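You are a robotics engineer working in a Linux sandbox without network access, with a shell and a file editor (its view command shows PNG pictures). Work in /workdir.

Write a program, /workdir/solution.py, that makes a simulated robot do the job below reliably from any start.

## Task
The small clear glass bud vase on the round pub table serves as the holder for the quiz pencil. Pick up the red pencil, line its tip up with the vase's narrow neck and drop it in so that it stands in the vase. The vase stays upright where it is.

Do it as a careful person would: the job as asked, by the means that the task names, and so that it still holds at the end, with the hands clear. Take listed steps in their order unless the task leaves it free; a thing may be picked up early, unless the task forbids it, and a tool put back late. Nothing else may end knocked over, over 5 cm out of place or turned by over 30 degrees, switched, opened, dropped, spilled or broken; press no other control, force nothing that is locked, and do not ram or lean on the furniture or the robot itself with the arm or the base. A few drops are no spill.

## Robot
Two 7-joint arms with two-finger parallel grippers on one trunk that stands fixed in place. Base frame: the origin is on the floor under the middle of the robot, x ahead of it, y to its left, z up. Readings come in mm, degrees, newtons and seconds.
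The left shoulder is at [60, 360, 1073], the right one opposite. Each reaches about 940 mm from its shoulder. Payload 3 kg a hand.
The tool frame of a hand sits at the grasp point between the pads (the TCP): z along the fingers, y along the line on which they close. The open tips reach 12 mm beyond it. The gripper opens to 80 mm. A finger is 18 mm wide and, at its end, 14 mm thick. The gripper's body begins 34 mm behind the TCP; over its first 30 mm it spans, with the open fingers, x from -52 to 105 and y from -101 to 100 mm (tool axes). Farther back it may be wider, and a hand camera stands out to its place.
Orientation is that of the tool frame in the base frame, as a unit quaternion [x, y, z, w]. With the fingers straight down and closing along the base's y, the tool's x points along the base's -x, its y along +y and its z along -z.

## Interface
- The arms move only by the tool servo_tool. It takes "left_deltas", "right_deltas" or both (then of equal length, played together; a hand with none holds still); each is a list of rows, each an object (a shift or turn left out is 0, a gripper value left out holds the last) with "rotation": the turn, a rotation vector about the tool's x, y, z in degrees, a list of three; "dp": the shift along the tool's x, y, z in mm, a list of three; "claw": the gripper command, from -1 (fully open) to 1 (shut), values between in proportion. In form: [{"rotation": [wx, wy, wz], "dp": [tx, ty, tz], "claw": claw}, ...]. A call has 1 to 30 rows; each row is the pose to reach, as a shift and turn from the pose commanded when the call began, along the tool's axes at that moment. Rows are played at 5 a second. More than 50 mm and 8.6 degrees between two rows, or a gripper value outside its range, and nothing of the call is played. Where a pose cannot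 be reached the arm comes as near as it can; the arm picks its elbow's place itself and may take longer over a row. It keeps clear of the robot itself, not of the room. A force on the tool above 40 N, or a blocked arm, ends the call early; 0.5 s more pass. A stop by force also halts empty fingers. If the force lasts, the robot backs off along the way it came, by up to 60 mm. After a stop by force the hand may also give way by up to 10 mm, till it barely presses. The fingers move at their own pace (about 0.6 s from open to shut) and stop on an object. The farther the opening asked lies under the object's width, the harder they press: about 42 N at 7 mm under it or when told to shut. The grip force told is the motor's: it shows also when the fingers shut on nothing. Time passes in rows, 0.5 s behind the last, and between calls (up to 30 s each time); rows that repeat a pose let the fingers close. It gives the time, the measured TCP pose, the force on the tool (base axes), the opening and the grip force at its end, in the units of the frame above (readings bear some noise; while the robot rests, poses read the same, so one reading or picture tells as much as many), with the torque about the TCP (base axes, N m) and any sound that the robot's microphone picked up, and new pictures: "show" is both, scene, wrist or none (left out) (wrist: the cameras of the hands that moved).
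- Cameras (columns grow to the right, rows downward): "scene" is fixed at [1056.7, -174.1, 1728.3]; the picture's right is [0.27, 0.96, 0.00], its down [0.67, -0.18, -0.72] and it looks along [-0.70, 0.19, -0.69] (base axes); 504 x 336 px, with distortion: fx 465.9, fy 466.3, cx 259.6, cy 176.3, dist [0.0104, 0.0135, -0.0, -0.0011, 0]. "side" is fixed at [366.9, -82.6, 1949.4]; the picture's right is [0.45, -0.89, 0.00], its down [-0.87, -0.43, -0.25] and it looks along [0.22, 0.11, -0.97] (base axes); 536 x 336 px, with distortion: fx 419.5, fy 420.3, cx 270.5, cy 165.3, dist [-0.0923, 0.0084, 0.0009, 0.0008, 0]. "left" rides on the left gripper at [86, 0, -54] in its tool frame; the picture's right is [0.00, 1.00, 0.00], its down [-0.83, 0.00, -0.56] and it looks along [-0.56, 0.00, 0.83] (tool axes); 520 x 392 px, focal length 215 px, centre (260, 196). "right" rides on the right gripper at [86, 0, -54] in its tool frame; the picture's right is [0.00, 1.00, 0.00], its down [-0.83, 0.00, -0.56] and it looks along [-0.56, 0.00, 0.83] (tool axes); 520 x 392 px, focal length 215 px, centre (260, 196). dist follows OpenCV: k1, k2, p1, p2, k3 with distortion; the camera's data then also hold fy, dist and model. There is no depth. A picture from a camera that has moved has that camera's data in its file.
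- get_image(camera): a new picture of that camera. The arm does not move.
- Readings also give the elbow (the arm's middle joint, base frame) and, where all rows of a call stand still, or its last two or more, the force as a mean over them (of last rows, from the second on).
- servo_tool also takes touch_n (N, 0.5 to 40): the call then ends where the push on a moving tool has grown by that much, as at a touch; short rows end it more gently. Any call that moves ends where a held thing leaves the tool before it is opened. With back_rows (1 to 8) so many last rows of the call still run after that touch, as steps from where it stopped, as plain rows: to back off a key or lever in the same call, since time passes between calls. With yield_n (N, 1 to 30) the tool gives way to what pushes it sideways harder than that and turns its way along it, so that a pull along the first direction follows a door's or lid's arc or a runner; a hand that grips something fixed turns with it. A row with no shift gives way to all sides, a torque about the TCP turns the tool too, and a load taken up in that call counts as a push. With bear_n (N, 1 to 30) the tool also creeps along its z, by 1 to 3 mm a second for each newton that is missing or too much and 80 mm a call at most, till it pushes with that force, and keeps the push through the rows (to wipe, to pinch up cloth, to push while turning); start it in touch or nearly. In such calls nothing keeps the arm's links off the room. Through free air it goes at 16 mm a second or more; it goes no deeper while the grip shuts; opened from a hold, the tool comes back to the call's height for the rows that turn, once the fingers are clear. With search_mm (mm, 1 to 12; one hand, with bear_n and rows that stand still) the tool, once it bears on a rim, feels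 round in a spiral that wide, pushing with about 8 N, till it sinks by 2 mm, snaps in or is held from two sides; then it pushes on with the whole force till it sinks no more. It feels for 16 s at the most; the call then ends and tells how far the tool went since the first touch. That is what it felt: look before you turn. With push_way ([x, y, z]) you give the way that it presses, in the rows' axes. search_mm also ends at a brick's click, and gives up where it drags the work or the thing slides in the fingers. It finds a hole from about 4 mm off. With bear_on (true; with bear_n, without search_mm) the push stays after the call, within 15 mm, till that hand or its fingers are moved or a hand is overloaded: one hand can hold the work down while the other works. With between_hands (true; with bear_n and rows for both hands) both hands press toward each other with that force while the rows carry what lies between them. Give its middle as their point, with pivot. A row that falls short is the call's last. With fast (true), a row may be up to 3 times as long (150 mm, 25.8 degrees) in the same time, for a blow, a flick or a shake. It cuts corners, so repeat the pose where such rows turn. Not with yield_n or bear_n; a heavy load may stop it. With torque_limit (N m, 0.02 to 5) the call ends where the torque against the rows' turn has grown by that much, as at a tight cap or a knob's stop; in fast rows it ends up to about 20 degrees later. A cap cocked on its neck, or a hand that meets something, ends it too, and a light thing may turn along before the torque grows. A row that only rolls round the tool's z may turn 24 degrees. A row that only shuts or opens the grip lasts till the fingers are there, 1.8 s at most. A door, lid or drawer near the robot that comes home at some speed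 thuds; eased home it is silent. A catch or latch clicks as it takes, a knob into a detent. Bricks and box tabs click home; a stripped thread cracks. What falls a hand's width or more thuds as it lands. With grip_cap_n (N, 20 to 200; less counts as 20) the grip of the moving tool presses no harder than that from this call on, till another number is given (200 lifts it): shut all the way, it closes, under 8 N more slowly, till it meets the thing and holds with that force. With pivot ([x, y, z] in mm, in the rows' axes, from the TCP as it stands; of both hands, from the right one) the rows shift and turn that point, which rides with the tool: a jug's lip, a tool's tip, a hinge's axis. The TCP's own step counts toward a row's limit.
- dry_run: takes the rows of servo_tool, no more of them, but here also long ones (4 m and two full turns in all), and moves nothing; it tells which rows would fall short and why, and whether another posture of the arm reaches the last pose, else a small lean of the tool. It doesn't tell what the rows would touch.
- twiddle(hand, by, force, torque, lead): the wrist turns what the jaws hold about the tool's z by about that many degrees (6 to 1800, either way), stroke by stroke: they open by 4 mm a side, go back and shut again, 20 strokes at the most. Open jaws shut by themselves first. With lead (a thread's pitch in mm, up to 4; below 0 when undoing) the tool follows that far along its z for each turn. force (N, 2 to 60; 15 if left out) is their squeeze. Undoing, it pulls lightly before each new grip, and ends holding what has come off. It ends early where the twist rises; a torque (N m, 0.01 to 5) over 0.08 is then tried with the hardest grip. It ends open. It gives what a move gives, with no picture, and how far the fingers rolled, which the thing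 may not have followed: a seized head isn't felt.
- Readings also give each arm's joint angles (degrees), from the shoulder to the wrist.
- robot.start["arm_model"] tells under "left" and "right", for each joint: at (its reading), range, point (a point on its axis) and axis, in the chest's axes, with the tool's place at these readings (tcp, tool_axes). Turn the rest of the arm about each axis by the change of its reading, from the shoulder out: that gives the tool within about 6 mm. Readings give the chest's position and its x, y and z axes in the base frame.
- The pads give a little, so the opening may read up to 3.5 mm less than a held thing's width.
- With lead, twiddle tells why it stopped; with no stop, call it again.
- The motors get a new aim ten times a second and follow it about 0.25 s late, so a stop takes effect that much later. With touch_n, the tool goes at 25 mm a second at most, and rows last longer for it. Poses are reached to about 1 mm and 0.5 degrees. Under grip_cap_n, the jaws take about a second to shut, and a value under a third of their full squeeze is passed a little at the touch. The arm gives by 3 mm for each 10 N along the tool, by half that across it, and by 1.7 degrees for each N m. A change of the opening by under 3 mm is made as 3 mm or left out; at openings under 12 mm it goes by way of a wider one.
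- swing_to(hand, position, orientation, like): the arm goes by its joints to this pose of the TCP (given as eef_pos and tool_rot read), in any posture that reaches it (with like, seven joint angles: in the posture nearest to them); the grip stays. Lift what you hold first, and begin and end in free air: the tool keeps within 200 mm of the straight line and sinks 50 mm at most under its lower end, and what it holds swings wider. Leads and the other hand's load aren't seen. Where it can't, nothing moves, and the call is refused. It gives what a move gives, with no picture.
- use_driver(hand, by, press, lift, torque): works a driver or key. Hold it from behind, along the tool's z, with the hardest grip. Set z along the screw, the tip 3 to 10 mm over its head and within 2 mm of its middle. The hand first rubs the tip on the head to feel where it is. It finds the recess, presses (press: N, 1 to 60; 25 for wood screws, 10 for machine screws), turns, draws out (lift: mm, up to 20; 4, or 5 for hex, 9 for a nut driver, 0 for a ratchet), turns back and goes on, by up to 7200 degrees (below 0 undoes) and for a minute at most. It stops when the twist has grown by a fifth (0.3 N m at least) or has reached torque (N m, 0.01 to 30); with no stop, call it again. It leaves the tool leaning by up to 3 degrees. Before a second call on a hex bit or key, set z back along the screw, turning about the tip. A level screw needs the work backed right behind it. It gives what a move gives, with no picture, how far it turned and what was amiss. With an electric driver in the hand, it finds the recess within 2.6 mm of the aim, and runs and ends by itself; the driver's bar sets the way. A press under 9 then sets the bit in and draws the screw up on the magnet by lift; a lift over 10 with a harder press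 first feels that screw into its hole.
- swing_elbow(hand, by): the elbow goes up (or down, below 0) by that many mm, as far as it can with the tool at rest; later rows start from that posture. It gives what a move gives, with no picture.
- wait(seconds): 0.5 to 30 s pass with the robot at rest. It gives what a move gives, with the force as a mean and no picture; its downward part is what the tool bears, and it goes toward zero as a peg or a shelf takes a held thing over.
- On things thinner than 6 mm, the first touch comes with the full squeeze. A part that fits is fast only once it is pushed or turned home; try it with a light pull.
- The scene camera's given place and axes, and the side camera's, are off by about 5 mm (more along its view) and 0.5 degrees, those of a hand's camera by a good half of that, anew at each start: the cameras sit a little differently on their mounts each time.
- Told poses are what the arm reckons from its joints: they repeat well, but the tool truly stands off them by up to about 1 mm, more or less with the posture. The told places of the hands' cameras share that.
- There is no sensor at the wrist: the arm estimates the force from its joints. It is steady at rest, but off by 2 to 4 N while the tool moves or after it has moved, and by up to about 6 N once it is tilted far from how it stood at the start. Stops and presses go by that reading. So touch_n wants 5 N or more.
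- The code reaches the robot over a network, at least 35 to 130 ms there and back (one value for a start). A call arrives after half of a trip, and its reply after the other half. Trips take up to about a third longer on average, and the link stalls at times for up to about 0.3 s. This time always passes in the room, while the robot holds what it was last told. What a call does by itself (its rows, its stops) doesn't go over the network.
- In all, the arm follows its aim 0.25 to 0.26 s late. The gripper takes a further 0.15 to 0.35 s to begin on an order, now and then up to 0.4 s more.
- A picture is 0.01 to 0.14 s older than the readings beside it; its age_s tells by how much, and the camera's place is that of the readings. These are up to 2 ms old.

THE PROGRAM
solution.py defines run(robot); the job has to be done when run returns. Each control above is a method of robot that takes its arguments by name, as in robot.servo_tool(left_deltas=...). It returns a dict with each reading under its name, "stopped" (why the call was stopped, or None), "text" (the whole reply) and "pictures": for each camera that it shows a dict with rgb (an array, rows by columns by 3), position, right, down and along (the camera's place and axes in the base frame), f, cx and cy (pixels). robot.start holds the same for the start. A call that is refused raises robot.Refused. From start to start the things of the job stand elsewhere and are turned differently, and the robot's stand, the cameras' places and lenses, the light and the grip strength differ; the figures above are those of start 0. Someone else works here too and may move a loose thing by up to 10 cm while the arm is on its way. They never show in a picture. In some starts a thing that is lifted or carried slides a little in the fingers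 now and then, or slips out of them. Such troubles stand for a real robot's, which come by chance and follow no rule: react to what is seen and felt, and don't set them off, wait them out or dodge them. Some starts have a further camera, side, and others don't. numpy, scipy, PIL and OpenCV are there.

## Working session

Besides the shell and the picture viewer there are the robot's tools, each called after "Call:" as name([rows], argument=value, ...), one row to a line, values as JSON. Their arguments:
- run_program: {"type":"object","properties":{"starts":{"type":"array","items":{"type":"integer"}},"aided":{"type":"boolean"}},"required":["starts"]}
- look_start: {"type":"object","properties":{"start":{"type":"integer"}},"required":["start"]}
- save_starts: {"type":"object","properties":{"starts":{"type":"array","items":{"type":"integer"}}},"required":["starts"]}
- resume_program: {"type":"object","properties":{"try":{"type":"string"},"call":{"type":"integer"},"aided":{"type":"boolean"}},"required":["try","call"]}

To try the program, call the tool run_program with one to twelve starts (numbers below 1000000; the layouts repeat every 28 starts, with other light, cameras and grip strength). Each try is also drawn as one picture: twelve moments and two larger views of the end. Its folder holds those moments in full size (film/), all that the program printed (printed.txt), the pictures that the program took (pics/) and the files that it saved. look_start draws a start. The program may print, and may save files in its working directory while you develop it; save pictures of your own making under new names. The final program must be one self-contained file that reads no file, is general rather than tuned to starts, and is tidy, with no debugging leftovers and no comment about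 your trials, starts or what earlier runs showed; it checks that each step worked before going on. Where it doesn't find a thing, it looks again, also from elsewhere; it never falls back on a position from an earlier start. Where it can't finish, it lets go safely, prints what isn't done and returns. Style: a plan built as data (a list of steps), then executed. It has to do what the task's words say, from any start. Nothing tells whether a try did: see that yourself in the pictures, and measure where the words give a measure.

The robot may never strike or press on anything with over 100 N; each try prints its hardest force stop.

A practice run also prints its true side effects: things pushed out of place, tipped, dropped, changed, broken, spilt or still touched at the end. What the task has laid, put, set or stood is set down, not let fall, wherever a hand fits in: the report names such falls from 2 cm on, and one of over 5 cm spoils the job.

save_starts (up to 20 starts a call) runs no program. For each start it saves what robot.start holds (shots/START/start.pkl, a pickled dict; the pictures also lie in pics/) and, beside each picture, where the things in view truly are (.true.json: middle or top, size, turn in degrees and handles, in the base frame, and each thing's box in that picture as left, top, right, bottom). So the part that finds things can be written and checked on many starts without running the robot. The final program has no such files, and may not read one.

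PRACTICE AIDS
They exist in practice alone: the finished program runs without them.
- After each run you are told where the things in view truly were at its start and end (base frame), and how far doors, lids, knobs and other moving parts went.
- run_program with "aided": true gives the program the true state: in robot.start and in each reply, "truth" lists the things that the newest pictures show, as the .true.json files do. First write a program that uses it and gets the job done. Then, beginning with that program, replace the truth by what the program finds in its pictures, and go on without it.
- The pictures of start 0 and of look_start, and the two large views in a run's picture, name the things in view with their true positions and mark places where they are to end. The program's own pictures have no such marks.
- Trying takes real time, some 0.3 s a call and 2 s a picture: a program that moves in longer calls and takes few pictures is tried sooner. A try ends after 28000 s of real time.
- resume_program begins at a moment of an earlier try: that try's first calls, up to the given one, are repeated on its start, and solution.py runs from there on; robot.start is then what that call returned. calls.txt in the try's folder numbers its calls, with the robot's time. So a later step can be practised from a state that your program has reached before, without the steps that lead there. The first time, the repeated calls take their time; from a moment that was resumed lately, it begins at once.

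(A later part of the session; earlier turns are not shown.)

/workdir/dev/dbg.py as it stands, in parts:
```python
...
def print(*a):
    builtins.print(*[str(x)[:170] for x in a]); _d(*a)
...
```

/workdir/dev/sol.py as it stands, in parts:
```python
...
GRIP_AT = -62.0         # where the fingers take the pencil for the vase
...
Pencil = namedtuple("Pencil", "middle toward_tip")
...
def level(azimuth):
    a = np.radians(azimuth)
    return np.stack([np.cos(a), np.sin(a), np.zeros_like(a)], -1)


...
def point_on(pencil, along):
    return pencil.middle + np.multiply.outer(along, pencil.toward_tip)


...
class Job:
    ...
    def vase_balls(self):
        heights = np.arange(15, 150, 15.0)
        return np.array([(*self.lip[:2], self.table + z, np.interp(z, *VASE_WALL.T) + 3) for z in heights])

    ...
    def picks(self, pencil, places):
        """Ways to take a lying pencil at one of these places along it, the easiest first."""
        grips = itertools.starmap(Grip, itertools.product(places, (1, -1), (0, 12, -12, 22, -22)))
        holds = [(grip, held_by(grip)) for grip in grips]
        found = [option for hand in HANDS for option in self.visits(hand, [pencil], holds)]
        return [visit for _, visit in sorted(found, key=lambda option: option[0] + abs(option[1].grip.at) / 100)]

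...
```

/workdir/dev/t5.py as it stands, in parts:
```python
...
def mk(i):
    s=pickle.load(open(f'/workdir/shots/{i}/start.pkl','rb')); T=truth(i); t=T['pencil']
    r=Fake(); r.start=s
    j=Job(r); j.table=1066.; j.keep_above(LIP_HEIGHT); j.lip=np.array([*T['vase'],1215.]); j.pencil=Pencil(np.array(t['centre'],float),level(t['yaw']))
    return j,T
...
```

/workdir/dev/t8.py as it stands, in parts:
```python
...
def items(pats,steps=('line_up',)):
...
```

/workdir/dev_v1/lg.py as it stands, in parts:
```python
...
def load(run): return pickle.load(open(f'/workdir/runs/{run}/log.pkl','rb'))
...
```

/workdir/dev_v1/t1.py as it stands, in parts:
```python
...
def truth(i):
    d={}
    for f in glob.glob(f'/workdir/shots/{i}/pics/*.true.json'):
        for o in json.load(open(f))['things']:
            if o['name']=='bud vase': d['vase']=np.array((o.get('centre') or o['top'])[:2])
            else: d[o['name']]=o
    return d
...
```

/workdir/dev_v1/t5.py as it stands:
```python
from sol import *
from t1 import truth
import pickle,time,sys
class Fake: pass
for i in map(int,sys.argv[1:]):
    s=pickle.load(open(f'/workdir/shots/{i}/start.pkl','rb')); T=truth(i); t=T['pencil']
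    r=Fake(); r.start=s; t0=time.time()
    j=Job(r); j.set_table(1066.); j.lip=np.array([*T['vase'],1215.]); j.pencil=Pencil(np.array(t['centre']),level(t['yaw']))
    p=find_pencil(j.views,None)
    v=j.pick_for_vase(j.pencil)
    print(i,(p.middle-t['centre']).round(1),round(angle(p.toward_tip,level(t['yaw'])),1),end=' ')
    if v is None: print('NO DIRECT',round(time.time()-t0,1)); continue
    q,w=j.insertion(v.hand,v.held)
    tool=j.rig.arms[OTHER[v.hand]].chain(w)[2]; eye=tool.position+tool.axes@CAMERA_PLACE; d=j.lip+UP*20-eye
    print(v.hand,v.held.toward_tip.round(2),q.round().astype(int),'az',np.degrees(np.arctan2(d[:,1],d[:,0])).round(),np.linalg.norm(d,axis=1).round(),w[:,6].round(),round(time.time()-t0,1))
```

```bash
cd /workdir; cat dev/p_pencil.py dev/p_vase.py
```

```text
# ---------------------------------------------------------------- finding the pencil

def red_strokes(view):
    """The end rays of each long, thin, red patch of the picture."""
    relief = cv2.morphologyEx(view.red, cv2.MORPH_TOPHAT, np.ones((19, 19), np.uint8))
    mask = ((relief > 0.17) & (view.red > 0.2)).astype(np.uint8)
    _, labels, stats, _ = cv2.connectedComponentsWithStats(mask)
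    strokes = []
    for label in np.flatnonzero(stats[1:, cv2.CC_STAT_AREA] > 30) + 1:
        pixels = np.argwhere(labels == label)[:, ::-1].astype(float)
        middle = pixels.mean(0)
        _, spread, directions = np.linalg.svd(pixels - middle, full_matrices=False)
        along = (pixels - middle) @ directions[0]
        if spread[0] > 5 * spread[1] and np.ptp(along) > 18:
            strokes.append([view.ray(middle + end * directions[0]) for end in (along.min(), along.max())])
    return strokes


def red_profile(view, points, across):
    """How much redder the picture is at these points than on both sides of them."""
    red = [view.sample(view.red, points + across * offset) for offset in (0, -10, 10)]
    return np.clip(red[0] - np.maximum(red[1], red[2]), 0, 0.4)


def fit_shaft(view, guess, across, along, slack, lean):
    """Shift and lean a guess sideways till it lies on the picture's red line."""
    shifts = np.linspace(-slack, slack, 49)
    slopes = np.radians(np.linspace(-lean, lean, 21))
    offsets = shifts[:, None, None] + slopes[:, None] * (along - along.mean())
    points = point_on(guess, along) + offsets[..., None] * across
    fit = sum(weight * view.sample(view.red, points + across * offset).mean(-1)
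              for offset, weight in ((-7.5, -1), (-5.5, -1), (-3, 1), (-1, 1), (1, 1), (3, 1), (5.5, -1), (7.5, -1)))
    i, j = np.unravel_index(np.argmax(fit), fit.shape)
    return Pencil(guess.middle + (shifts[i] - slopes[j] * along.mean()) * across,
                  unit(guess.toward_tip + slopes[j] * across))


def near_side(view, pencil):
    """The line of the pencil's surface that faces the camera."""
    facing = unit(np.cross(np.cross(pencil.toward_tip, view.eye - pencil.middle), pencil.toward_tip))
    return Pencil(pencil.middle + PENCIL_RADIUS * facing, pencil.toward_tip)


def fit_ends(view, line, slack, ends):
    """How far along itself to shift a pencil so that its paint ends where the picture's does, and how clearly."""
    surface = near_side(view, line)
    shifts = np.arange(-slack, slack + 0.1, 0.5)[:, None]
    reach = np.linspace(0.5, 8, 8)
    step = sum(view.sample(view.red, point_on(surface, shifts + end - np.sign(end) * reach)).mean(1)
               - view.sample(view.red, point_on(surface, shifts + end + np.sign(end) * reach)).mean(1)
               for end in ends)
    return shifts[np.argmax(step), 0], step.max() / len(ends)


def tip_vote(view, pencil):
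    """Above 0 where yellow wood and pink eraser lie at the ends that the pencil's direction says."""
    def mean(image, start, stop):
        return view.sample(image, point_on(pencil, np.linspace(start, stop, 6))[None]).mean()

    wood = mean(view.yellow, RED_TO + 3, RED_TO + 9) - mean(view.yellow, RED_FROM - 9, RED_FROM - 3)
    pink = mean(view.red, RED_FROM - 19, RED_FROM - 15) - mean(view.red, RED_TO + 15, RED_TO + 19)
    return wood + pink


def lying_guesses(views, table):
    """Level lines of the shaft's length on which red strokes of two pictures agree."""
    strokes = [(view, ends) for view in views for ends in red_strokes(view)]
    guesses = []
    for (a, ends_a), (b, ends_b) in itertools.combinations(strokes, 2):
        for paired in (ends_b, ends_b[::-1]) if np.linalg.norm(a.eye - b.eye) > 100 else ():
            (p, miss_p), (q, miss_q) = [meet([a.eye, b.eye], rays) for rays in zip(ends_a, paired)]
            height = (p[2] + q[2]) / 2 if table is None else table + PENCIL_RADIUS
            if (max(miss_p, miss_q) < 10 and 110 < np.linalg.norm(q - p) < 170
                    and max(abs(p[2] - height), abs(q[2] - height)) < 20 and height < min(a.eye[2], b.eye[2])):
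                p[2] = q[2] = height
                if all(np.linalg.norm((p + q) / 2 - known.middle) > 10 for known in guesses):
                    guesses.append(Pencil((p + q) / 2, unit(q - p)))
    return guesses


def find_pencil(views, table):
    """The lying pencil that the pictures agree on best, or None. The table's height may be unknown."""
    along = np.arange(RED_FROM, RED_TO, 3.0)
    best, best_score = None, 0.45
    for guess in lying_guesses(views, table):
        across = np.cross(UP, guess.toward_tip)
        seen, score, vote = [], 0.0, 0.0
        for view in views:
            line = fit_shaft(view, guess, across, along, 16, 4)
            shift, ends = fit_ends(view, line, 24, (RED_FROM, RED_TO))
            line = slid(line, shift)
            red = red_profile(view, point_on(line, along), across).mean()
            if red > 0.15:
                score += red
                vote += np.clip(tip_vote(view, line), -0.3, 0.3)
                seen.append((view, line, np.clip(ends, 0.02, 0.3) / view.slack ** 2))
        if score > best_score and abs(vote) > 0.15:
            centres = [point_on(line, (RED_FROM + RED_TO) / 2) - view.eye for view, line, _ in seen]
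            weights = [weight for _, _, weight in seen]
            centre, _ = meet([view.eye for view, _, _ in seen], centres, weights)
            if table is not None:
                centre[2] = table + PENCIL_RADIUS
            toward_tip = np.sign(vote) * unit(np.average([line.toward_tip for _, line, _ in seen], 0, weights))
            best, best_score = Pencil(centre - toward_tip * (RED_FROM + RED_TO) / 2, toward_tip), score
    return best


def fit_eraser(view, line, across):
    """How far along itself to shift a pencil so that paint, ferrule and eraser lie as pictured, and how well they do.

    Glare may whiten a facet, so the best of several lines counts, and brightness counts beside redness.
    """
    shifts = np.arange(-24, 24.1, 0.5)[:, None]
    colour = np.log(cv2.GaussianBlur(view.rgb, (0, 0), 0.7) + 20)

    def points(start, stop):
        return point_on(near_side(view, line), shifts + np.linspace(start, stop, 10)) + (
            np.arange(-4, 5, 2)[:, None, None, None] * across)

    def paint(*span):
        return np.minimum(red_profile(view, points(*span), across).max(0) / 0.25, 1)

    def anything(*span):
        middle, *sides = [view.sample(colour, points(*span) + across * offset) for offset in (0, -9, 9)]
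        brighter = (middle - sides).max(-1).min(0).max(0)
        return np.maximum(np.minimum(brighter / 0.4, 1), paint(*span))

    fit = (paint(RED_FROM + 1, RED_FROM + 11) - paint(RED_FROM - 11, RED_FROM - 1)
           + 2 * anything(ERASER_END + 1, ERASER_END + 9) - 2 * anything(ERASER_END - 20, ERASER_END - 2)).mean(1)
    return shifts[np.argmax(fit), 0], fit.max()


def recheck_pencil(view, pencil):
    """The lying pencil as a hand just above it sees it, or None if it is not there."""
    across = np.cross(UP, pencil.toward_tip)
    along = np.arange(RED_FROM + 2, RED_TO - 2, 2.0)
    along = along[view.shows(point_on(pencil, along))]
    if len(along) < 8:
        return None
    line = fit_shaft(view, pencil, across, along, 12, 5)
    if red_profile(view, point_on(line, along), across).mean() < 0.13:
        return None
    end = point_on(line, ERASER_END - 4)
    if not view.shows(end) or np.linalg.norm((end - view.eye)[:2]) > 155:
        return line
    shift, fit = fit_eraser(view, line, across)
    return slid(line, shift) if fit > 1.1 else None


def trace_shaft(views, line, along, slack, lean, square_to=None):
    """The line in the room that two pictures show near a guess, or None. It may be known to be square to an axis."""
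    normals, offsets = [], []
    for view in views:
        across = unit(np.cross(line.toward_tip, line.middle - view.eye))
        shown = along[view.shows(point_on(line, along))]
        if len(shown) < 12:
            return None
        fit = fit_shaft(view, line, across, shown, slack, lean)
        if red_profile(view, point_on(fit, shown), across).mean() < 0.08:
            return None
        normals.append(unit(np.cross(fit.toward_tip, fit.middle - view.eye)))
        offsets.append(normals[-1] @ fit.middle)
    toward_tip = np.linalg.svd(normals + ([] if square_to is None else [1.5 * square_to]))[2][-1]
    toward_tip *= np.sign(toward_tip @ line.toward_tip)
    anchor = np.linalg.solve(normals + [toward_tip], offsets + [toward_tip @ point_on(line, along[-1])])
    return Pencil(anchor - along[-1] * toward_tip, toward_tip)


def find_held(views, pose, held, lip):
    """The pencil in the fingers, from pictures of two sides, or None. It may have swivelled or slid in the grip."""
    guess, jaws = in_room(pose, held), pose.axes[:, 1]
    pivot = point_on(guess, gripped_at(held))
    along = np.arange(gripped_at(held) + 20, RED_TO - 2, 2.0)
    along = along[point_on(guess, along)[:, 2] > lip[2] + 4]

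    def match(view, line):
        across = unit(np.cross(line.toward_tip, line.middle - view.eye))
        points = point_on(line, along) + np.arange(-8, 8.1, 2)[:, None, None] * across
        return red_profile(view, points, across).mean(-1).max()

    swivels = [Pencil(pivot + turn(jaws, by) @ (guess.middle - pivot), turn(jaws, by) @ guess.toward_tip)
               for by in sorted(np.arange(-100, 100.1, 2), key=abs)]
    line = max(swivels, key=lambda line: sum(np.sqrt(match(view, line)) for view in views))
    for slack, lean in ((12, 5), (3, 1.5)):
        line = line and trace_shaft(views, line, along, slack, lean, jaws)
    if line is None or point_on(line, RED_TO)[2] < lip[2] + 15:
        return line
    (first, step), (second, other_step) = [fit_ends(view, line, 60, (RED_TO,)) for view in views]
    return slid(line, (first + second) / 2) if abs(first - second) < 8 and min(step, other_step) > 0.1 else line


def find_standing(views, lip):
    """The pencil standing in the vase, from pictures of two sides, or None."""
    line = Pencil(lip + UP * (VASE_FLOOR + TIP_END - LIP_HEIGHT), -UP)
    for slack, lean in ((12, 8), (3, 2)):
        line = line and trace_shaft(views, line, np.arange(RED_FROM, 20, 2.0), slack, lean)
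    return line if line and angle(line.toward_tip, -UP) < 15 and off_axis(lip, line) < LIP_RADIUS else None

# ---------------------------------------------------------------- finding the vase

def line_field(view):
    """Per pixel, how clearly a line or edge runs there, and which way (as a doubled angle)."""
    grey = cv2.GaussianBlur(np.log(view.rgb.mean(2) + 12), (0, 0), 1.0)
    gy, gx = np.gradient(grey)
    (gxy, gxx), gyy = np.gradient(gx), np.gradient(gy, axis=0)
    energy = gx * gx + gy * gy + 2.5 * (gxx * gxx + gyy * gyy + 2 * gxy * gxy)
    field = np.dstack([gx * gx - gy * gy + 2.5 * (gxx * gxx - gyy * gyy), 2 * gx * gy + 5 * gxy * (gxx + gyy)])
    around = cv2.GaussianBlur(np.sqrt(energy), (0, 0), 6)
    field /= (energy + 2 * around ** 2 + 0.012 ** 2)[..., None]
    return field - cv2.GaussianBlur(field, (0, 0), 8)


def outline_match(view, field, feet):
    """How well the picture shows the bulb, the neck and the lip of a vase at each of these places."""
    def match(points, normals):
        values = view.sample(field, points)
        nx, ny = normals @ view.axes[0], normals @ view.axes[1]
        return (values[..., 0] * (nx * nx - ny * ny) + values[..., 1] * 2 * nx * ny) / (nx * nx + ny * ny + 1e-9)

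    to_eye = view.eye - feet
    bearing = np.degrees(np.arctan2(to_eye[:, 1:2], to_eye[:, :1]))
    parts = []
    for heights in (np.arange(4, 80, 5.0), np.arange(82, 138, 8.0)):
        radii = np.interp(heights, *VASE_WALL.T)
        slopes = (np.interp(heights + 3, *VASE_WALL.T) - np.interp(heights - 3, *VASE_WALL.T)) / 6
        cosine = (radii + slopes * (to_eye[:, 2:] - heights)) / np.hypot(to_eye[:, :1], to_eye[:, 1:2])
        aside = np.degrees(np.arccos(np.clip(cosine, -1, 1)))
        sides = [match(feet[:, None] + out * radii[:, None] + UP * heights[:, None], out - UP * slopes[:, None])
                 for out in (level(bearing + aside), level(bearing - aside))]
        parts.append(((sides[0] + sides[1]) * (np.abs(cosine) < 1)).mean(1) / 2)
    out = level(np.arange(0, 360, 15.0))
    lip = feet[:, None] + UP * LIP_HEIGHT + out * LIP_RADIUS
    parts.append(match(lip, np.cross(lip - view.eye, np.cross(UP, out))).mean(1))
    return np.stack(parts, 1)


def vase_evidence(view, grid):
    """A map over the table of how much this picture speaks for a vase standing there."""
    field = line_field(view)
    parts = np.vstack([outline_match(view, field, feet) for feet in np.array_split(grid.reshape(-1, 3), 12)])
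    evidence = np.maximum(parts @ (0.25, 0.25, 0.5), 0).reshape(grid.shape[:2]).astype(np.float32) ** 2
    width = 2 * round(view.slack / GRID_STEP) + 1
    return cv2.dilate(evidence, cv2.getStructuringElement(cv2.MORPH_ELLIPSE, (width, width)))


def fit_lip(view, guess, slack):
    """The ray to the middle of the vase's lip near a guess, and how clearly the vase shows there."""
    sight = unit(guess - view.eye)
    across = unit(np.cross(sight, UP))
    steps = np.arange(-slack, slack + 0.1, 0.5)
    lips = (guess + steps[:, None, None] * across + steps[:, None] * np.cross(across, sight)).reshape(-1, 3)
    match = outline_match(view, line_field(view), lips - UP * LIP_HEIGHT) @ (0.2, 0.3, 0.5)
    smooth = cv2.GaussianBlur(match.reshape(len(steps), -1), (0, 0), 3)  # the glass shows as several lines
    return unit(lips[np.argmax(smooth)] - view.eye), smooth.max()


def find_lip(views, guess, slack):
    """The middle of the vase's lip from close pictures of two sides, or None.

    Like the held pencil, it is placed by its sideways bearings alone, so that both share the camera's error.
    """
    rays, matches = zip(*[fit_lip(view, guess, slack) for view in views])
    normals = np.cross(rays, UP)[:, :2]
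    place = np.linalg.solve(normals, [normal @ view.eye[:2] for normal, view in zip(normals, views)])
    heights = [view.eye[2] + ray[2] * np.linalg.norm(place - view.eye[:2]) / np.linalg.norm(ray[:2])
               for view, ray in zip(views, rays)]
    clear = min(matches) > LIP_MATCH - 0.02 and np.mean(matches) > LIP_MATCH + 0.02
    return np.append(place, np.mean(heights)) if clear and np.ptp(heights) < 14 else None


def shows_vase(view, lip):
    return fit_lip(view, lip, 8)[1] > LIP_MATCH


def clutter(views, spot):
    """How far from bare the table looks round a spot. The plainest picture counts: an arm may be in the others."""
    patch = (point_on(spot, np.arange(-112, 113, 4))[:, None]
             + np.arange(-48, 49, 4)[:, None] * np.cross(UP, spot.toward_tip))
    greys = [np.log(view.sample(view.rgb, patch).mean(2) + 12) for view in views if view.shows(patch).all()]
    return min((np.percentile(np.abs(grey - cv2.blur(grey, (7, 7))), 99) for grey in greys), default=1.0)
```

```bash
cd /workdir; cat dev/t14.py dev/t5.py dev/dbg.py dev/t13.py dev/rep.sh; ls dev
```

```text
from t5 import *
seed=int(sys.argv[1]); rng=np.random.default_rng(seed); N=int(sys.argv[2]); res=Counter()
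def plan(j):
    if j.pick_for_vase(j.pencil): return 'direct'
    P=j.picks(j.pencil, (-62, -30, 0, 30, 60))
    for pick in P[:16]:
        for place in j.put_downs(pick.hand, pick.held)[:4]:
            if j.pick_for_vase(in_room(place.poses[0], pick.held)): return 'reloc'
    return 'FAIL%d'%len(P)
for k in range(N):
    i=rng.integers(28); j,T=mk(i); p0=j.pencil; kind=('move','drop','nearvase')[k%3]
    while True:
        if kind=='move': p=Pencil(p0.middle+level(np.array(rng.uniform(0,360)))*rng.uniform(50,100),p0.toward_tip)
        elif kind=='drop': p=Pencil(p0.middle+rng.uniform()*(j.lip-p0.middle)*(1,1,0)+level(np.array(rng.uniform(0,360)))*rng.uniform(0,90),level(np.array(rng.uniform(0,360))))
        else: p=Pencil(np.append(j.lip[:2],1070)+level(np.array(rng.uniform(0,360)))*rng.uniform(30,130),level(np.array(rng.uniform(0,360))))
        d=np.linalg.norm((point_on(p,np.linspace(-86,86,40))-j.lip)[:,:2],axis=1).min()
        if d>30: break
    j.pencil=p; t0=time.time(); r=plan(j); res[kind,r[:4]]+=1
    if r.startswith('FAIL'): print(kind,i,r,'pencil',p.middle[:2].round(),'yaw',round(np.degrees(np.arctan2(p.toward_tip[1],p.toward_tip[0]))),'vase',j.lip[:2],'d',round(d),round(time.time()-t0),flush=True)
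print(sorted(res.items()))
from sol import *
from t1 import truth
import pickle,time,sys
np.set_printoptions(suppress=True, linewidth=200)
class Fake: pass
def setq(rig,hand,q):
    rig.now=dict(rig.now); rig.now[hand+'_joint angles']=q
def edge(rig,hand,goal,held):
    r=rig.route(hand,goal)
    if r is None: return None
    q=[rig.joints(hand)]+r; qs=np.vstack([np.linspace(a,b,15) for a,b in zip(q,q[1:])])
    t=rig.arms[hand].chain(qs)[2]; m=t.position+t.axes@held.middle
    return len(r), round(476-np.hypot(m[:,0]-926,m[:,1]-7).max()), round(m[:,2].max()-1066), round(np.abs(np.diff(q,axis=0)).max(1).sum())
def mk(i):
    s=pickle.load(open(f'/workdir/shots/{i}/start.pkl','rb')); T=truth(i); t=T['pencil']
    r=Fake(); r.start=s
    j=Job(r); j.table=1066.; j.keep_above(LIP_HEIGHT); j.lip=np.array([*T['vase'],1215.]); j.pencil=Pencil(np.array(t['centre'],float),level(t['yaw']))
    return j,T
if __name__=='__main__':
  for i in map(int,sys.argv[1:]):
    t0=time.time(); j,T=mk(i); t=T['pencil']
    p=find_pencil(j.views,1066.)
    v=j.pick_for_vase(j.pencil)
    print(i,round((p.middle-t['centre'])@p.toward_tip,1),end=' ')
    if v is None:
        for pick in j.picks(j.pencil, (-62, -30, 0, 30, 60))[:16]:
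            for place in j.put_downs(pick.hand, pick.held)[:4]:
                v = j.pick_for_vase(in_room(place.poses[0], pick.held))
                if v: break
            if v: break
        if v is None: print('FAIL'); continue
        setq(j.rig,OTHER[pick.hand],j.rig.rest[OTHER[pick.hand]]); setq(j.rig,pick.hand,pick.joints[-1]); j.rig.held[pick.hand]=pick.held
        print('RELOC',pick.hand,tuple(pick.grip),in_room(place.poses[0], pick.held).middle[:2].round(),edge(j.rig,pick.hand,place.joints[-1],pick.held),end=' '); j.rig.held[pick.hand]=None
    q,w=j.insertion(v.hand,v.held)
    setq(j.rig,OTHER[v.hand],j.rig.rest[OTHER[v.hand]]); setq(j.rig,v.hand,v.joints[-1]); j.rig.held[v.hand]=v.held
    tool=j.rig.arms[OTHER[v.hand]].chain(w)[2]; eye=tool.position+tool.axes@CAMERA_PLACE; d=j.lip+UP*20-eye
    print(v.hand,tuple(v.grip),'edge',edge(j.rig,v.hand,q,v.held),'az',np.degrees(np.arctan2(d[:,1],d[:,0])).round(),np.linalg.norm(d,axis=1).round(),round(time.time()-t0,1))


# ======================= development wrapper =======================
import pickle, time, traceback, builtins
_LOG, _DET, _JOB = [], [], []
_run = run
def _d(*a): _DET.append(' '.join(str(x) for x in a))
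def print(*a):
    builtins.print(*[str(x)[:170] for x in a]); _d(*a)
def _truth(reply):
    return {t['name']: t for t in reply.get('truth', []) or [] if 'centre' in t}
def _now(n): return {k: v for k, v in n.items() if k not in ('pictures', 'text', 'truth')}
class _Spy:
    def __init__(s, robot):
        s.r = robot; s.start = robot.start; s.Refused = robot.Refused; s.now = robot.start; s.truth = _truth(robot.start); s.n = 0; s.step = ''
        for c, p in robot.start['pictures'].items():
            _LOG.append(dict(n=0, cam=c, pic=p, truth=dict(s.truth), step='start', now=_now(s.now)))
    def __getattr__(s, name):
        f = getattr(s.r, name)
        def call(**kw):
            s.n += 1
            try: r = f(**kw)
            except s.r.Refused as e:
                _d('   REFUSED', s.n, name, e); raise
            if 'left_eef_pos' in r: s.now = r
            if r.get('stopped'): _d('   stop', s.n, r['stopped'][:130], s.now['left_eef_pos'], s.now['right_eef_pos'], s.now['left_contact_force'], s.now['right_contact_force'])
            for k in r:
                if 'sound' in k or 'hear' in k: _d('   SOUND', s.n, k, r[k])
            t = _truth(r); j = _JOB[0] if _JOB else None
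            k = 'bud vase'
            if k in t and k in s.truth and np.linalg.norm(np.subtract(t[k]['centre'], s.truth[k]['centre'])) > 1.5:
                print('   VASE MOVED', s.n, s.step, s.truth[k]['centre'], '->', t[k]['centre'], t[k]['tilt'])
            if 'pencil' in t and 'pencil' in s.truth and j and j.stage == LOOSE and np.linalg.norm(np.subtract(t['pencil']['centre'], s.truth['pencil']['centre'])) > 2.5:
                _d('   PENCIL', s.n, s.now['time'], s.truth['pencil']['centre'], '->', t['pencil']['centre'], t['pencil']['yaw'], t['pencil']['tilt'])
            s.truth.update(t)
            for c, p in (r.get('pictures') or {}).items():
                _LOG.append(dict(n=s.n, cam=c, pic=p, truth=dict(s.truth), fresh=list(t), step=s.step, now=_now(s.now), stage=j and j.stage,
                                 lip=j and j.lip, hand=j and j.hand, held=j and j.hand and j.rig.held[j.hand] and tuple(j.rig.held[j.hand]), pencil=j and j.pencil and tuple(j.pencil), table=j and j.table))
            return r
        return call
_init = Job.__init__
def _new(self, robot):
    _init(self, robot); _JOB.append(self)
Job.__init__ = _new
def _wrap(f):
    def g(job):
        spy = job.rig.robot; spy.step = f.__name__; t = time.process_time()
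        try: return f(job)
        finally: _d(f'[{spy.n:3d} t={spy.now["time"]:.0f} cpu {time.process_time()-t:.0f}] {f.__name__}', job.hand, job.stage, 'table', job.table and round(job.table, 1), 'lip', job.lip is not None and job.lip.round(1), 'pencil', job.pencil is not None and job.pencil.middle.round(1), job.pick and job.pick.grip)
    return g
for _l in (PLAN, RECOVER, GIVE_UP): _l[:] = [Step(s.name, _wrap(s.action), s.stages) for s in _l]
_fit_lip = fit_lip
def fit_lip(view, guess, slack):
    r = _fit_lip(view, guess, slack); _d(f'      lip match {r[1]:.2f}'); return r
_measure = Job.sight_pencil
def _m(job, *a, **k):
    r = _measure(job, *a, **k); spy = job.rig.robot; T = spy.truth; h = job.rig.held[job.hand]
    txt = ''
    if 'pencil' in T and h is not None:
        p = in_room(job.rig.pose(job.hand), h)
        txt = f" true p-v {np.subtract(T['pencil']['centre'], T['bud vase']['centre']) - (0, 0, 74)} tilt {T['pencil']['tilt']} est {(p.middle - job.lip).round(1)}"
    _d('   measure', spy.n, np.round(r, 1), 'held', h.middle.round(1), np.degrees(h.toward_tip[1:]).round(1), txt)
    return r
Job.sight_pencil = _m
def run(robot):
    np.set_printoptions(suppress=True, linewidth=200)
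    try: _run(_Spy(robot))
    finally:
        pickle.dump(_LOG, open('log.pkl', 'wb')); open('detail.txt', 'w').write('\n'.join(_DET) + '\n')
import re,sys,glob,os,numpy as np
for d in [d for p in sys.argv[1:] for d in sorted(glob.glob(f'/workdir/runs/{p}*'),key=lambda d:int(d.split('start')[-1]))]:
    L=open(d+'/detail.txt').read().split('\n'); out=[]; nm=0; last=''
    for i,l in enumerate(L):
        if 'measure' in l: nm+=1; last=l
        if l.startswith('Could'):
            mv=[x for x in L[max(0,i-4):i+6] if 'PENCIL' in x]
            out.append('|'+l.split(': ')[1][:28]+(' MOVED'+re.sub(r'.*?(\[.*?\]) -> (\[.*?\]).*',lambda m:'%.0f'%np.linalg.norm(np.subtract(eval(m[1]),eval(m[2]))),max(mv,key=len)) if mv else ''))
        if ' stop ' in l:
            z=[eval(x)[2] for x in re.findall(r'\[[^\]]*\]',l)[:2]]
            if 'as much as' not in l: out.append('STOP:'+l.split('): ')[1][:24]+str(z))
            elif min(z)>1100: out.append('catch%s'%z)
        if 'SOUND' in l: out.append(l.split()[-1])
        if '] enter_neck' in l:
            m=re.search(r'true p-v (\[.*?\]) tilt (\d+) est (\[.*?\])',last)
            if m: t,e=[np.array(x.strip('[]').split(),float) for x in (m[1],m[3])]; out.append('true%s err%s'%(t[:2],(e-t).round(1)))
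            out.append('held'+re.search(r'held (\[.*?\] \[.*?\])',last)[1])
    ms=[float(x.split()[-1]) for x in L if 'lip match' in x]
    print(os.path.basename(d),'n',nm,'lip %.2f'%min(ms),re.sub(' +',' ',' '.join(out)))
#!/bin/bash
# rep.sh runglob [width] : compact report
for d in $(ls -d /workdir/runs/$1* | sort -V); do echo "== $d"; grep -v "REFUSED\|as much as was asked\|gauge_table\|let_go\|clear_hands\|look_afresh\|drop_bad" $d/detail.txt | tr -s ' ' | awk '/lip match/{printf "%s ", $3; next}{print}' | cut -c1-${2:-170}; done
a.png
b.png
base.py
build.sh
c.png
cam.py
dbg.py
kin.py
lg.py
maps.pkl
p_arm.py
p_head.py
p_job.py
p_pencil.py
p_vase.py
rep.sh
sheet.py
sol.py
t1.py
t10.py
t11.py
t12.py
t13.py
t14.py
t2.py
t3.py
t4.py
t5.py
t6.py
t7.py
t8.py
t9.py
vase.py
```

```bash
cd /workdir; grep -h PENCIL runs/009*/detail.txt runs/010*/detail.txt | cut -c1-140; for d in runs/010*; do echo $d $(grep -m1 "find_vase" $d/detail.txt | tr -s ' ' | cut -c1-120); done; cat dev/t1.py | head -30
```

```text
   PENCIL 61 105.5 [603.0, 136.0, 1070.0] -> [601.0, 134.0, 1070.0] -50.0 36
   PENCIL 19 29.9 [527.0, 43.0, 1070.0] -> [527.0, 40.0, 1070.0] -17.0 3
   PENCIL 12 23.5 [619.0, -95.0, 1070.0] -> [591.0, -136.0, 1070.0] -136.0 0
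   PENCIL 11 22.9 [582.0, 204.0, 1070.0] -> [532.0, 195.0, 1070.0] -62.0 54
   PENCIL 11 23.4 [390.0, 136.0, 1070.0] -> [476.0, 180.0, 1070.0] -69.0 108
   PENCIL 12 23.3 [489.0, -61.0, 1070.0] -> [556.0, -116.0, 1070.0] 37.0 108
   PENCIL 14 26.9 [615.0, 167.0, 1070.0] -> [577.0, 122.0, 1070.0] 99.0 22
   PENCIL 15 26.9 [577.0, 122.0, 1070.0] -> [571.0, 117.0, 1070.0] 99.0 46
   PENCIL 16 29.7 [571.0, 117.0, 1070.0] -> [561.0, 105.0, 1070.0] 99.0 54
   PENCIL 14 29.3 [723.0, 13.0, 1070.0] -> [716.0, 81.0, 1070.0] 151.0 69
   PENCIL 16 30.1 [738.0, -33.0, 1070.0] -> [735.0, -35.0, 1070.0] 129.0 24
   PENCIL 12 23.1 [545.0, 152.0, 1070.0] -> [562.0, 199.0, 1070.0] 136.0 54
   PENCIL 13 23.1 [562.0, 199.0, 1070.0] -> [566.0, 212.0, 1070.0] 135.0 53
   PENCIL 36 54.8 [566.0, 212.0, 1070.0] -> [564.0, 210.0, 1070.0] 135.0 54
   PENCIL 61 91.1 [564.0, 210.0, 1070.0] -> [562.0, 207.0, 1070.0] 135.0 53
runs/010_start11 [ 5 t=11 cpu 3] find_vase None loose table 1067.3 lip [ 565.3 58.6 1216.3] pencil False None
runs/010_start12 [ 5 t=10 cpu 3] find_vase None loose table 1066.1 lip [ 633.8 -134.9 1215.1] pencil False None
runs/010_start13 [ 6 t=12 cpu 4] find_vase None loose table 1066.1 lip [ 674.9 -92.8 1215.1] pencil False None
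runs/010_start14 [ 5 t=10 cpu 4] find_vase None loose table 1064.8 lip [ 673.7 -120.5 1213.8] pencil False None
runs/010_start15 [ 6 t=11 cpu 3] find_vase None loose table 1067.2 lip [ 825.8 -85.4 1216.2] pencil False None
runs/010_start16 [ 6 t=11 cpu 3] find_vase None loose table 1066.1 lip [ 861.6 105.4 1215.1] pencil False None
runs/010_start17 [ 5 t=10 cpu 4] find_vase None loose table 1066.3 lip [ 660.4 -107.8 1215.3] pencil False None
runs/010_start18 [ 5 t=9 cpu 3] find_vase None loose table 1066.5 lip [ 673.3 -111.5 1215.5] pencil False None
runs/010_start19 [ 6 t=12 cpu 4] find_vase None loose table 1065.2 lip [ 801.7 -80. 1214.2] pencil False None
runs/010_start20 [ 6 t=11 cpu 4] find_vase None loose table 1065.9 lip [ 672.8 -22.2 1214.9] pencil False None
import sys; sys.path.insert(0,'/workdir/dev')
from vase import *
import pickle,json,glob,time
def truth(i):
    d={}
    for f in glob.glob(f'/workdir/shots/{i}/pics/*.true.json'):
        for o in json.load(open(f))['things']:
            if o['name']=='bud vase': d['vase']=np.array((o.get('centre') or o['top'])[:2])
            else: d[o['name']]=o
    return d
if __name__=='__main__':
    xs,ys=np.arange(400,1000,2.5),np.arange(-380,380,2.5)
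    X,Y=np.meshgrid(xs,ys); feet=np.stack([X,Y,1066+0*X],-1).reshape(-1,3)
    out={}
    t=time.time()
    for i in range(40):
        s=pickle.load(open(f'/workdir/shots/{i}/start.pkl','rb'))
        out[i]={c:parts(p,field(p),feet).reshape(X.shape+(3,)).astype(np.float16) for c,p in s['pictures'].items()}
    print(time.time()-t)
    pickle.dump(out,open('/workdir/dev/maps.pkl','wb'))
```

```bash
cd /workdir/dev; cat > /tmp/lay.py <<'E'
import sys; sys.path.insert(0,'/workdir/dev')
from t5 import *
for i in range(28):
    T=truth(i); t=T['pencil']; p=Pencil(np.array(t['centre'],float),level(np.array(t['yaw'],float)))
    d=np.linalg.norm(point_on(p,np.linspace(-86,86,40))[:,:2]-T['vase'],axis=1).min()
    print(i,T['vase'],t['centre'][:2],t['yaw'],round(d),[k for k in T])
E
python3 /tmp/lay.py
```

```text
0 [ 634. -143.] [628.0, 139.0] 170.0 277 ['pencil', 'vase', 'marker']
1 [782.  76.] [584.0, -49.0] 162.0 191 ['pencil', 'vase', 'marker']
2 [547.  -6.] [696.0, -64.0] -59.0 106 ['pencil', 'vase']
3 [718. -52.] [539.0, 47.0] 87.0 184 ['pencil', 'vase', 'marker']
4 [816.  -6.] [644.0, -47.0] -101.0 161 ['pencil', 'vase']
5 [635.  84.] [662.0, 185.0] 123.0 78 ['pencil', 'vase', 'marker']
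6 [ 858. -112.] [823.0, 43.0] 121.0 82 ['pencil', 'vase', 'marker']
7 [798.  21.] [527.0, 43.0] -18.0 189 ['pencil', 'vase', 'marker']
8 [571. -45.] [619.0, -95.0] -136.0 69 ['pencil', 'vase', 'marker']
9 [806. -68.] [627.0, 216.0] 30.0 335 ['pencil', 'vase', 'marker']
10 [856. -35.] [747.0, 103.0] -92.0 124 ['pencil', 'vase']
11 [569.  57.] [582.0, 204.0] -62.0 89 ['pencil', 'vase', 'marker']
12 [ 636. -135.] [390.0, 136.0] -67.0 286 ['pencil', 'vase', 'marker']
13 [676. -95.] [663.0, 35.0] 51.0 92 ['pencil', 'vase', 'marker']
14 [ 675. -121.] [489.0, -61.0] 37.0 162 ['pencil', 'vase']
15 [824. -86.] [645.0, -41.0] 29.0 135 ['pencil', 'vase', 'marker']
16 [861. 105.] [615.0, 167.0] 98.0 235 ['pencil', 'vase', 'marker']
17 [ 663. -110.] [723.0, 13.0] 151.0 137 ['pencil', 'vase', 'marker']
18 [ 673. -110.] [738.0, -33.0] 129.0 99 ['pencil', 'vase']
19 [798. -81.] [594.0, -10.0] -67.0 171 ['pencil', 'vase', 'marker']
20 [674. -25.] [545.0, 152.0] 140.0 137 ['pencil', 'vase', 'marker']
21 [790. -57.] [648.0, -140.0] 16.0 84 ['pencil', 'vase', 'marker']
22 [ 848. -177.] [513.0, -125.0] -34.0 264 ['pencil', 'vase', 'marker']
23 [572.  28.] [671.0, 135.0] 30.0 69 ['pencil', 'vase', 'marker']
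24 [689. -15.] [621.0, 116.0] -103.0 99 ['pencil', 'vase', 'marker']
25 [816. -88.] [612.0, 178.0] 109.0 255 ['pencil', 'vase', 'marker']
26 [ 651. -211.] [556.0, 87.0] 38.0 294 ['pencil', 'vase', 'marker']
27 [ 674. -141.] [816.0, 21.0] 28.0 138 ['pencil', 'vase', 'marker']
```

```bash
cd /workdir/dev; cat > t15.py <<'E'
# coverage cases: make a fixed list
from t5 import *
def cases(seed,N):
    rng=np.random.default_rng(seed); out=[]
    for k in range(N):
        i=rng.integers(28); T=truth(i); t=T['pencil']; p0=Pencil(np.array(t['centre'],float),level(np.array(float(t['yaw'])))); lip=np.array([*T['vase'],1215.]); kind=('move','drop','nearvase')[k%3]
        while True:
            if kind=='move': p=Pencil(p0.middle+level(np.array(rng.uniform(0,360)))*rng.uniform(50,100),p0.toward_tip)
            elif kind=='drop': p=Pencil(p0.middle+rng.uniform()*(lip-p0.middle)*(1,1,0)+level(np.array(rng.uniform(0,360)))*rng.uniform(0,90),level(np.array(rng.uniform(0,360))))
            else: p=Pencil(np.append(lip[:2],1070)+level(np.array(rng.uniform(0,360)))*rng.uniform(30,130),level(np.array(rng.uniform(0,360))))
            d=np.linalg.norm((point_on(p,np.linspace(-86,86,40))-lip)[:,:2],axis=1).min()
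            if d>30: break
        out.append((kind,int(i),p,d))
    return out
if __name__=='__main__':
    fails=[]; res=Counter()
    for kind,i,p,d in cases(int(sys.argv[1]),int(sys.argv[2])):
        j,T=mk(i); j.pencil=p
        P=j.picks(p,[GRIP_AT]) or j.picks(p,(-30,0,30,60))
        res[kind,bool(P)]+=1
        if not P: fails.append((kind,i,tuple(p),d))
    pickle.dump(fails,open(f'fails{sys.argv[1]}.pkl','wb')); print(sorted(res.items()))
E
(time python3 t15.py 1 150) 2>&1 | tail -4 & (python3 t15.py 2 150) & wait
```

```text
real	1m48.254s
user	1m47.160s
sys	0m0.184s
[(('drop', False), 13), (('drop', True), 37), (('move', False), 5), (('move', True), 45), (('nearvase', False), 24), (('nearvase', True), 26)]
```

```bash
cd /workdir/dev; ls fails*; cat > t16.py <<'E'
from t5 import *
F=pickle.load(open('fails1.pkl','rb'))+pickle.load(open('fails2.pkl','rb'))
for kind,i,p,d in F:
    j,T=mk(i); p=Pencil(*p); j.pencil=p
    real=j.vase_balls()
    dist={a:round(np.linalg.norm((point_on(p,np.array(a))-j.lip)[:2])) for a in (-62.,0.,60.)}
    j.vase_balls=lambda: np.array([(0,0,-1000,1.)])
    P=j.picks(p,(-62,0,60))
    print(kind,i,'p',p.middle[:2].round(),round(np.degrees(np.arctan2(p.toward_tip[1],p.toward_tip[0]))),'vase',j.lip[:2],'d',round(d),list(dist.values()),'novase picks',len(P))
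E
python3 t16.py | sort | awk '$1!="nearvase" || NR%3==0'
```

```text
fails1.pkl
fails2.pkl
drop 1 p [727.  56.] -19 vase [782.  76.] d 37 [114, 59, 40] novase picks 309
drop 13 p [ 706. -100.] 80 vase [676. -95.] d 30 [69, 30, 67] novase picks 228
drop 16 p [825. 114.] 76 vase [861. 105.] d 37 [72, 37, 71] novase picks 0
drop 17 p [ 599. -116.] 37 vase [ 663. -110.] d 33 [121, 64, 33] novase picks 546
drop 17 p [ 738. -124.] 124 vase [ 663. -110.] d 55 [127, 76, 56] novase picks 250
drop 17 p [691. -61.] 15 vase [ 663. -110.] d 40 [46, 56, 107] novase picks 433
drop 19 p [774.  14.] -56 vase [798. -81.] d 34 [158, 98, 47] novase picks 45
drop 22 p [ 730. -137.] 178 vase [ 848. -177.] d 49 [67, 124, 183] novase picks 292
drop 23 p [613.  36.] 77 vase [572.  28.] d 38 [59, 42, 86] novase picks 474
drop 23 p [616.  35.] 71 vase [572.  28.] d 39 [56, 45, 90] novase picks 496
drop 27 p [724. -88.] -167 vase [ 674. -141.] d 40 [130, 73, 40] novase picks 289
drop 27 p [733. -87.] -162 vase [ 674. -141.] d 34 [139, 80, 36] novase picks 269
drop 5 p [658. 128.] 153 vase [635.  84.] d 50 [80, 50, 78] novase picks 433
drop 6 p [814.  16.] -72 vase [ 858. -112.] d 50 [198, 136, 76] novase picks 12
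drop 6 p [826.  27.] -108 vase [ 858. -112.] d 83 [199, 143, 97] novase picks 0
drop 6 p [893. -42.] 113 vase [ 858. -112.] d 59 [60, 78, 126] novase picks 0
drop 6 p [899.  54.] -88 vase [ 858. -112.] d 91 [231, 171, 114] novase picks 0
drop 8 p [546. -80.] -50 vase [571. -45.] d 42 [66, 43, 82] novase picks 627
drop 8 p [593. -73.] 67 vase [571. -45.] d 31 [84, 35, 53] novase picks 505
drop 8 p [644. -96.] -180 vase [571. -45.] d 51 [144, 89, 53] novase picks 540
drop 9 p [816. -21.] 164 vase [806. -68.] d 48 [76, 48, 79] novase picks 92
move 13 p [717.  17.] 51 vase [676. -95.] d 47 [64, 120, 178] novase picks 287
move 17 p [682. -63.] 151 vase [ 663. -110.] d 50 [75, 50, 83] novase picks 511
move 2 p [636. -63.] -59 vase [547.  -6.] d 48 [57, 105, 161] novase picks 451
move 27 p [881. -13.] 28 vase [ 674. -141.] d 158 [182, 244, 304] novase picks 10
move 27 p [886. -29.] 28 vase [ 674. -141.] d 154 [178, 240, 300] novase picks 10
move 27 p [895.  46.] 28 vase [ 674. -141.] d 206 [229, 289, 348] novase picks 0
move 27 p [908. -10.] 28 vase [ 674. -141.] d 182 [206, 268, 328] novase picks 0
move 5 p [719. 112.] 123 vase [635.  84.] d 86 [120, 89, 93] novase picks 144
move 6 p [851. -34.] 121 vase [ 858. -112.] d 35 [36, 79, 135] novase picks 0
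move 6 p [864.   6.] 121 vase [ 858. -112.] d 67 [75, 118, 171] novase picks 0
nearvase 0 p [ 680. -129.] 69 vase [ 634. -143.] d 38 [50, 47, 97] novase picks 231
nearvase 12 p [ 548. -165.] 175 vase [ 636. -135.] d 37 [44, 93, 150] novase picks 687
nearvase 14 p [ 731. -121.] -54 vase [ 675. -121.] d 45 [54, 56, 104] novase picks 267
nearvase 15 p [773. -82.] 48 vase [824. -86.] d 40 [102, 51, 49] novase picks 60
nearvase 16 p [970. 135.] -23 vase [861. 105.] d 70 [75, 113, 164] novase picks 0
nearvase 18 p [789. -58.] -117 vase [ 673. -110.] d 81 [180, 127, 89] novase picks 45
nearvase 21 p [ 887. -105.] 5 vase [790. -57.] d 56 [64, 108, 163] novase picks 35
nearvase 22 p [ 922. -193.] -59 vase [ 848. -177.] d 55 [56, 76, 125] novase picks 0
nearvase 24 p [705. -61.] 29 vase [689. -15.] d 48 [86, 49, 70] novase picks 344
nearvase 25 p [ 920. -112.] -105 vase [816. -88.] d 106 [125, 106, 120] novase picks 0
nearvase 3 p [624. -79.] 47 vase [718. -52.] d 50 [154, 98, 55] novase picks 495
nearvase 4 p [766.  22.] -96 vase [816.  -6.] d 52 [99, 57, 64] novase picks 60
nearvase 5 p [599. 103.] -132 vase [635.  84.] d 39 [66, 41, 80] novase picks 509
nearvase 5 p [706.  27.] -61 vase [635.  84.] d 35 [42, 91, 149] novase picks 309
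nearvase 7 p [924.  12.] -4 vase [798.  21.] d 40 [64, 126, 186] novase picks 0
nearvase 9 p [771. -32.] -174 vase [806. -68.] d 40 [51, 50, 99] novase picks 163
```

View /workdir/shots/6/pics/000_scene.png

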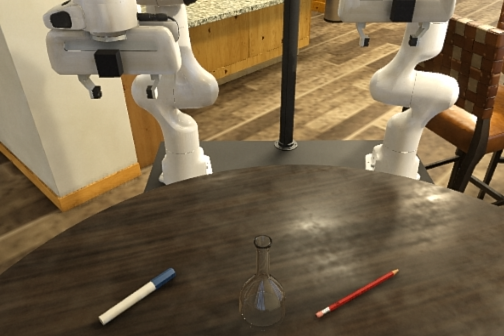

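```bash
cd /workdir; ls shots/6/pics; cp -r dev dev_v2
```

```text
000_left.json
000_left.png
000_left.true.json
000_right.json
000_right.png
000_right.true.json
000_scene.json
000_scene.png
000_scene.true.json
000_side.json
000_side.png
000_side.true.json
```

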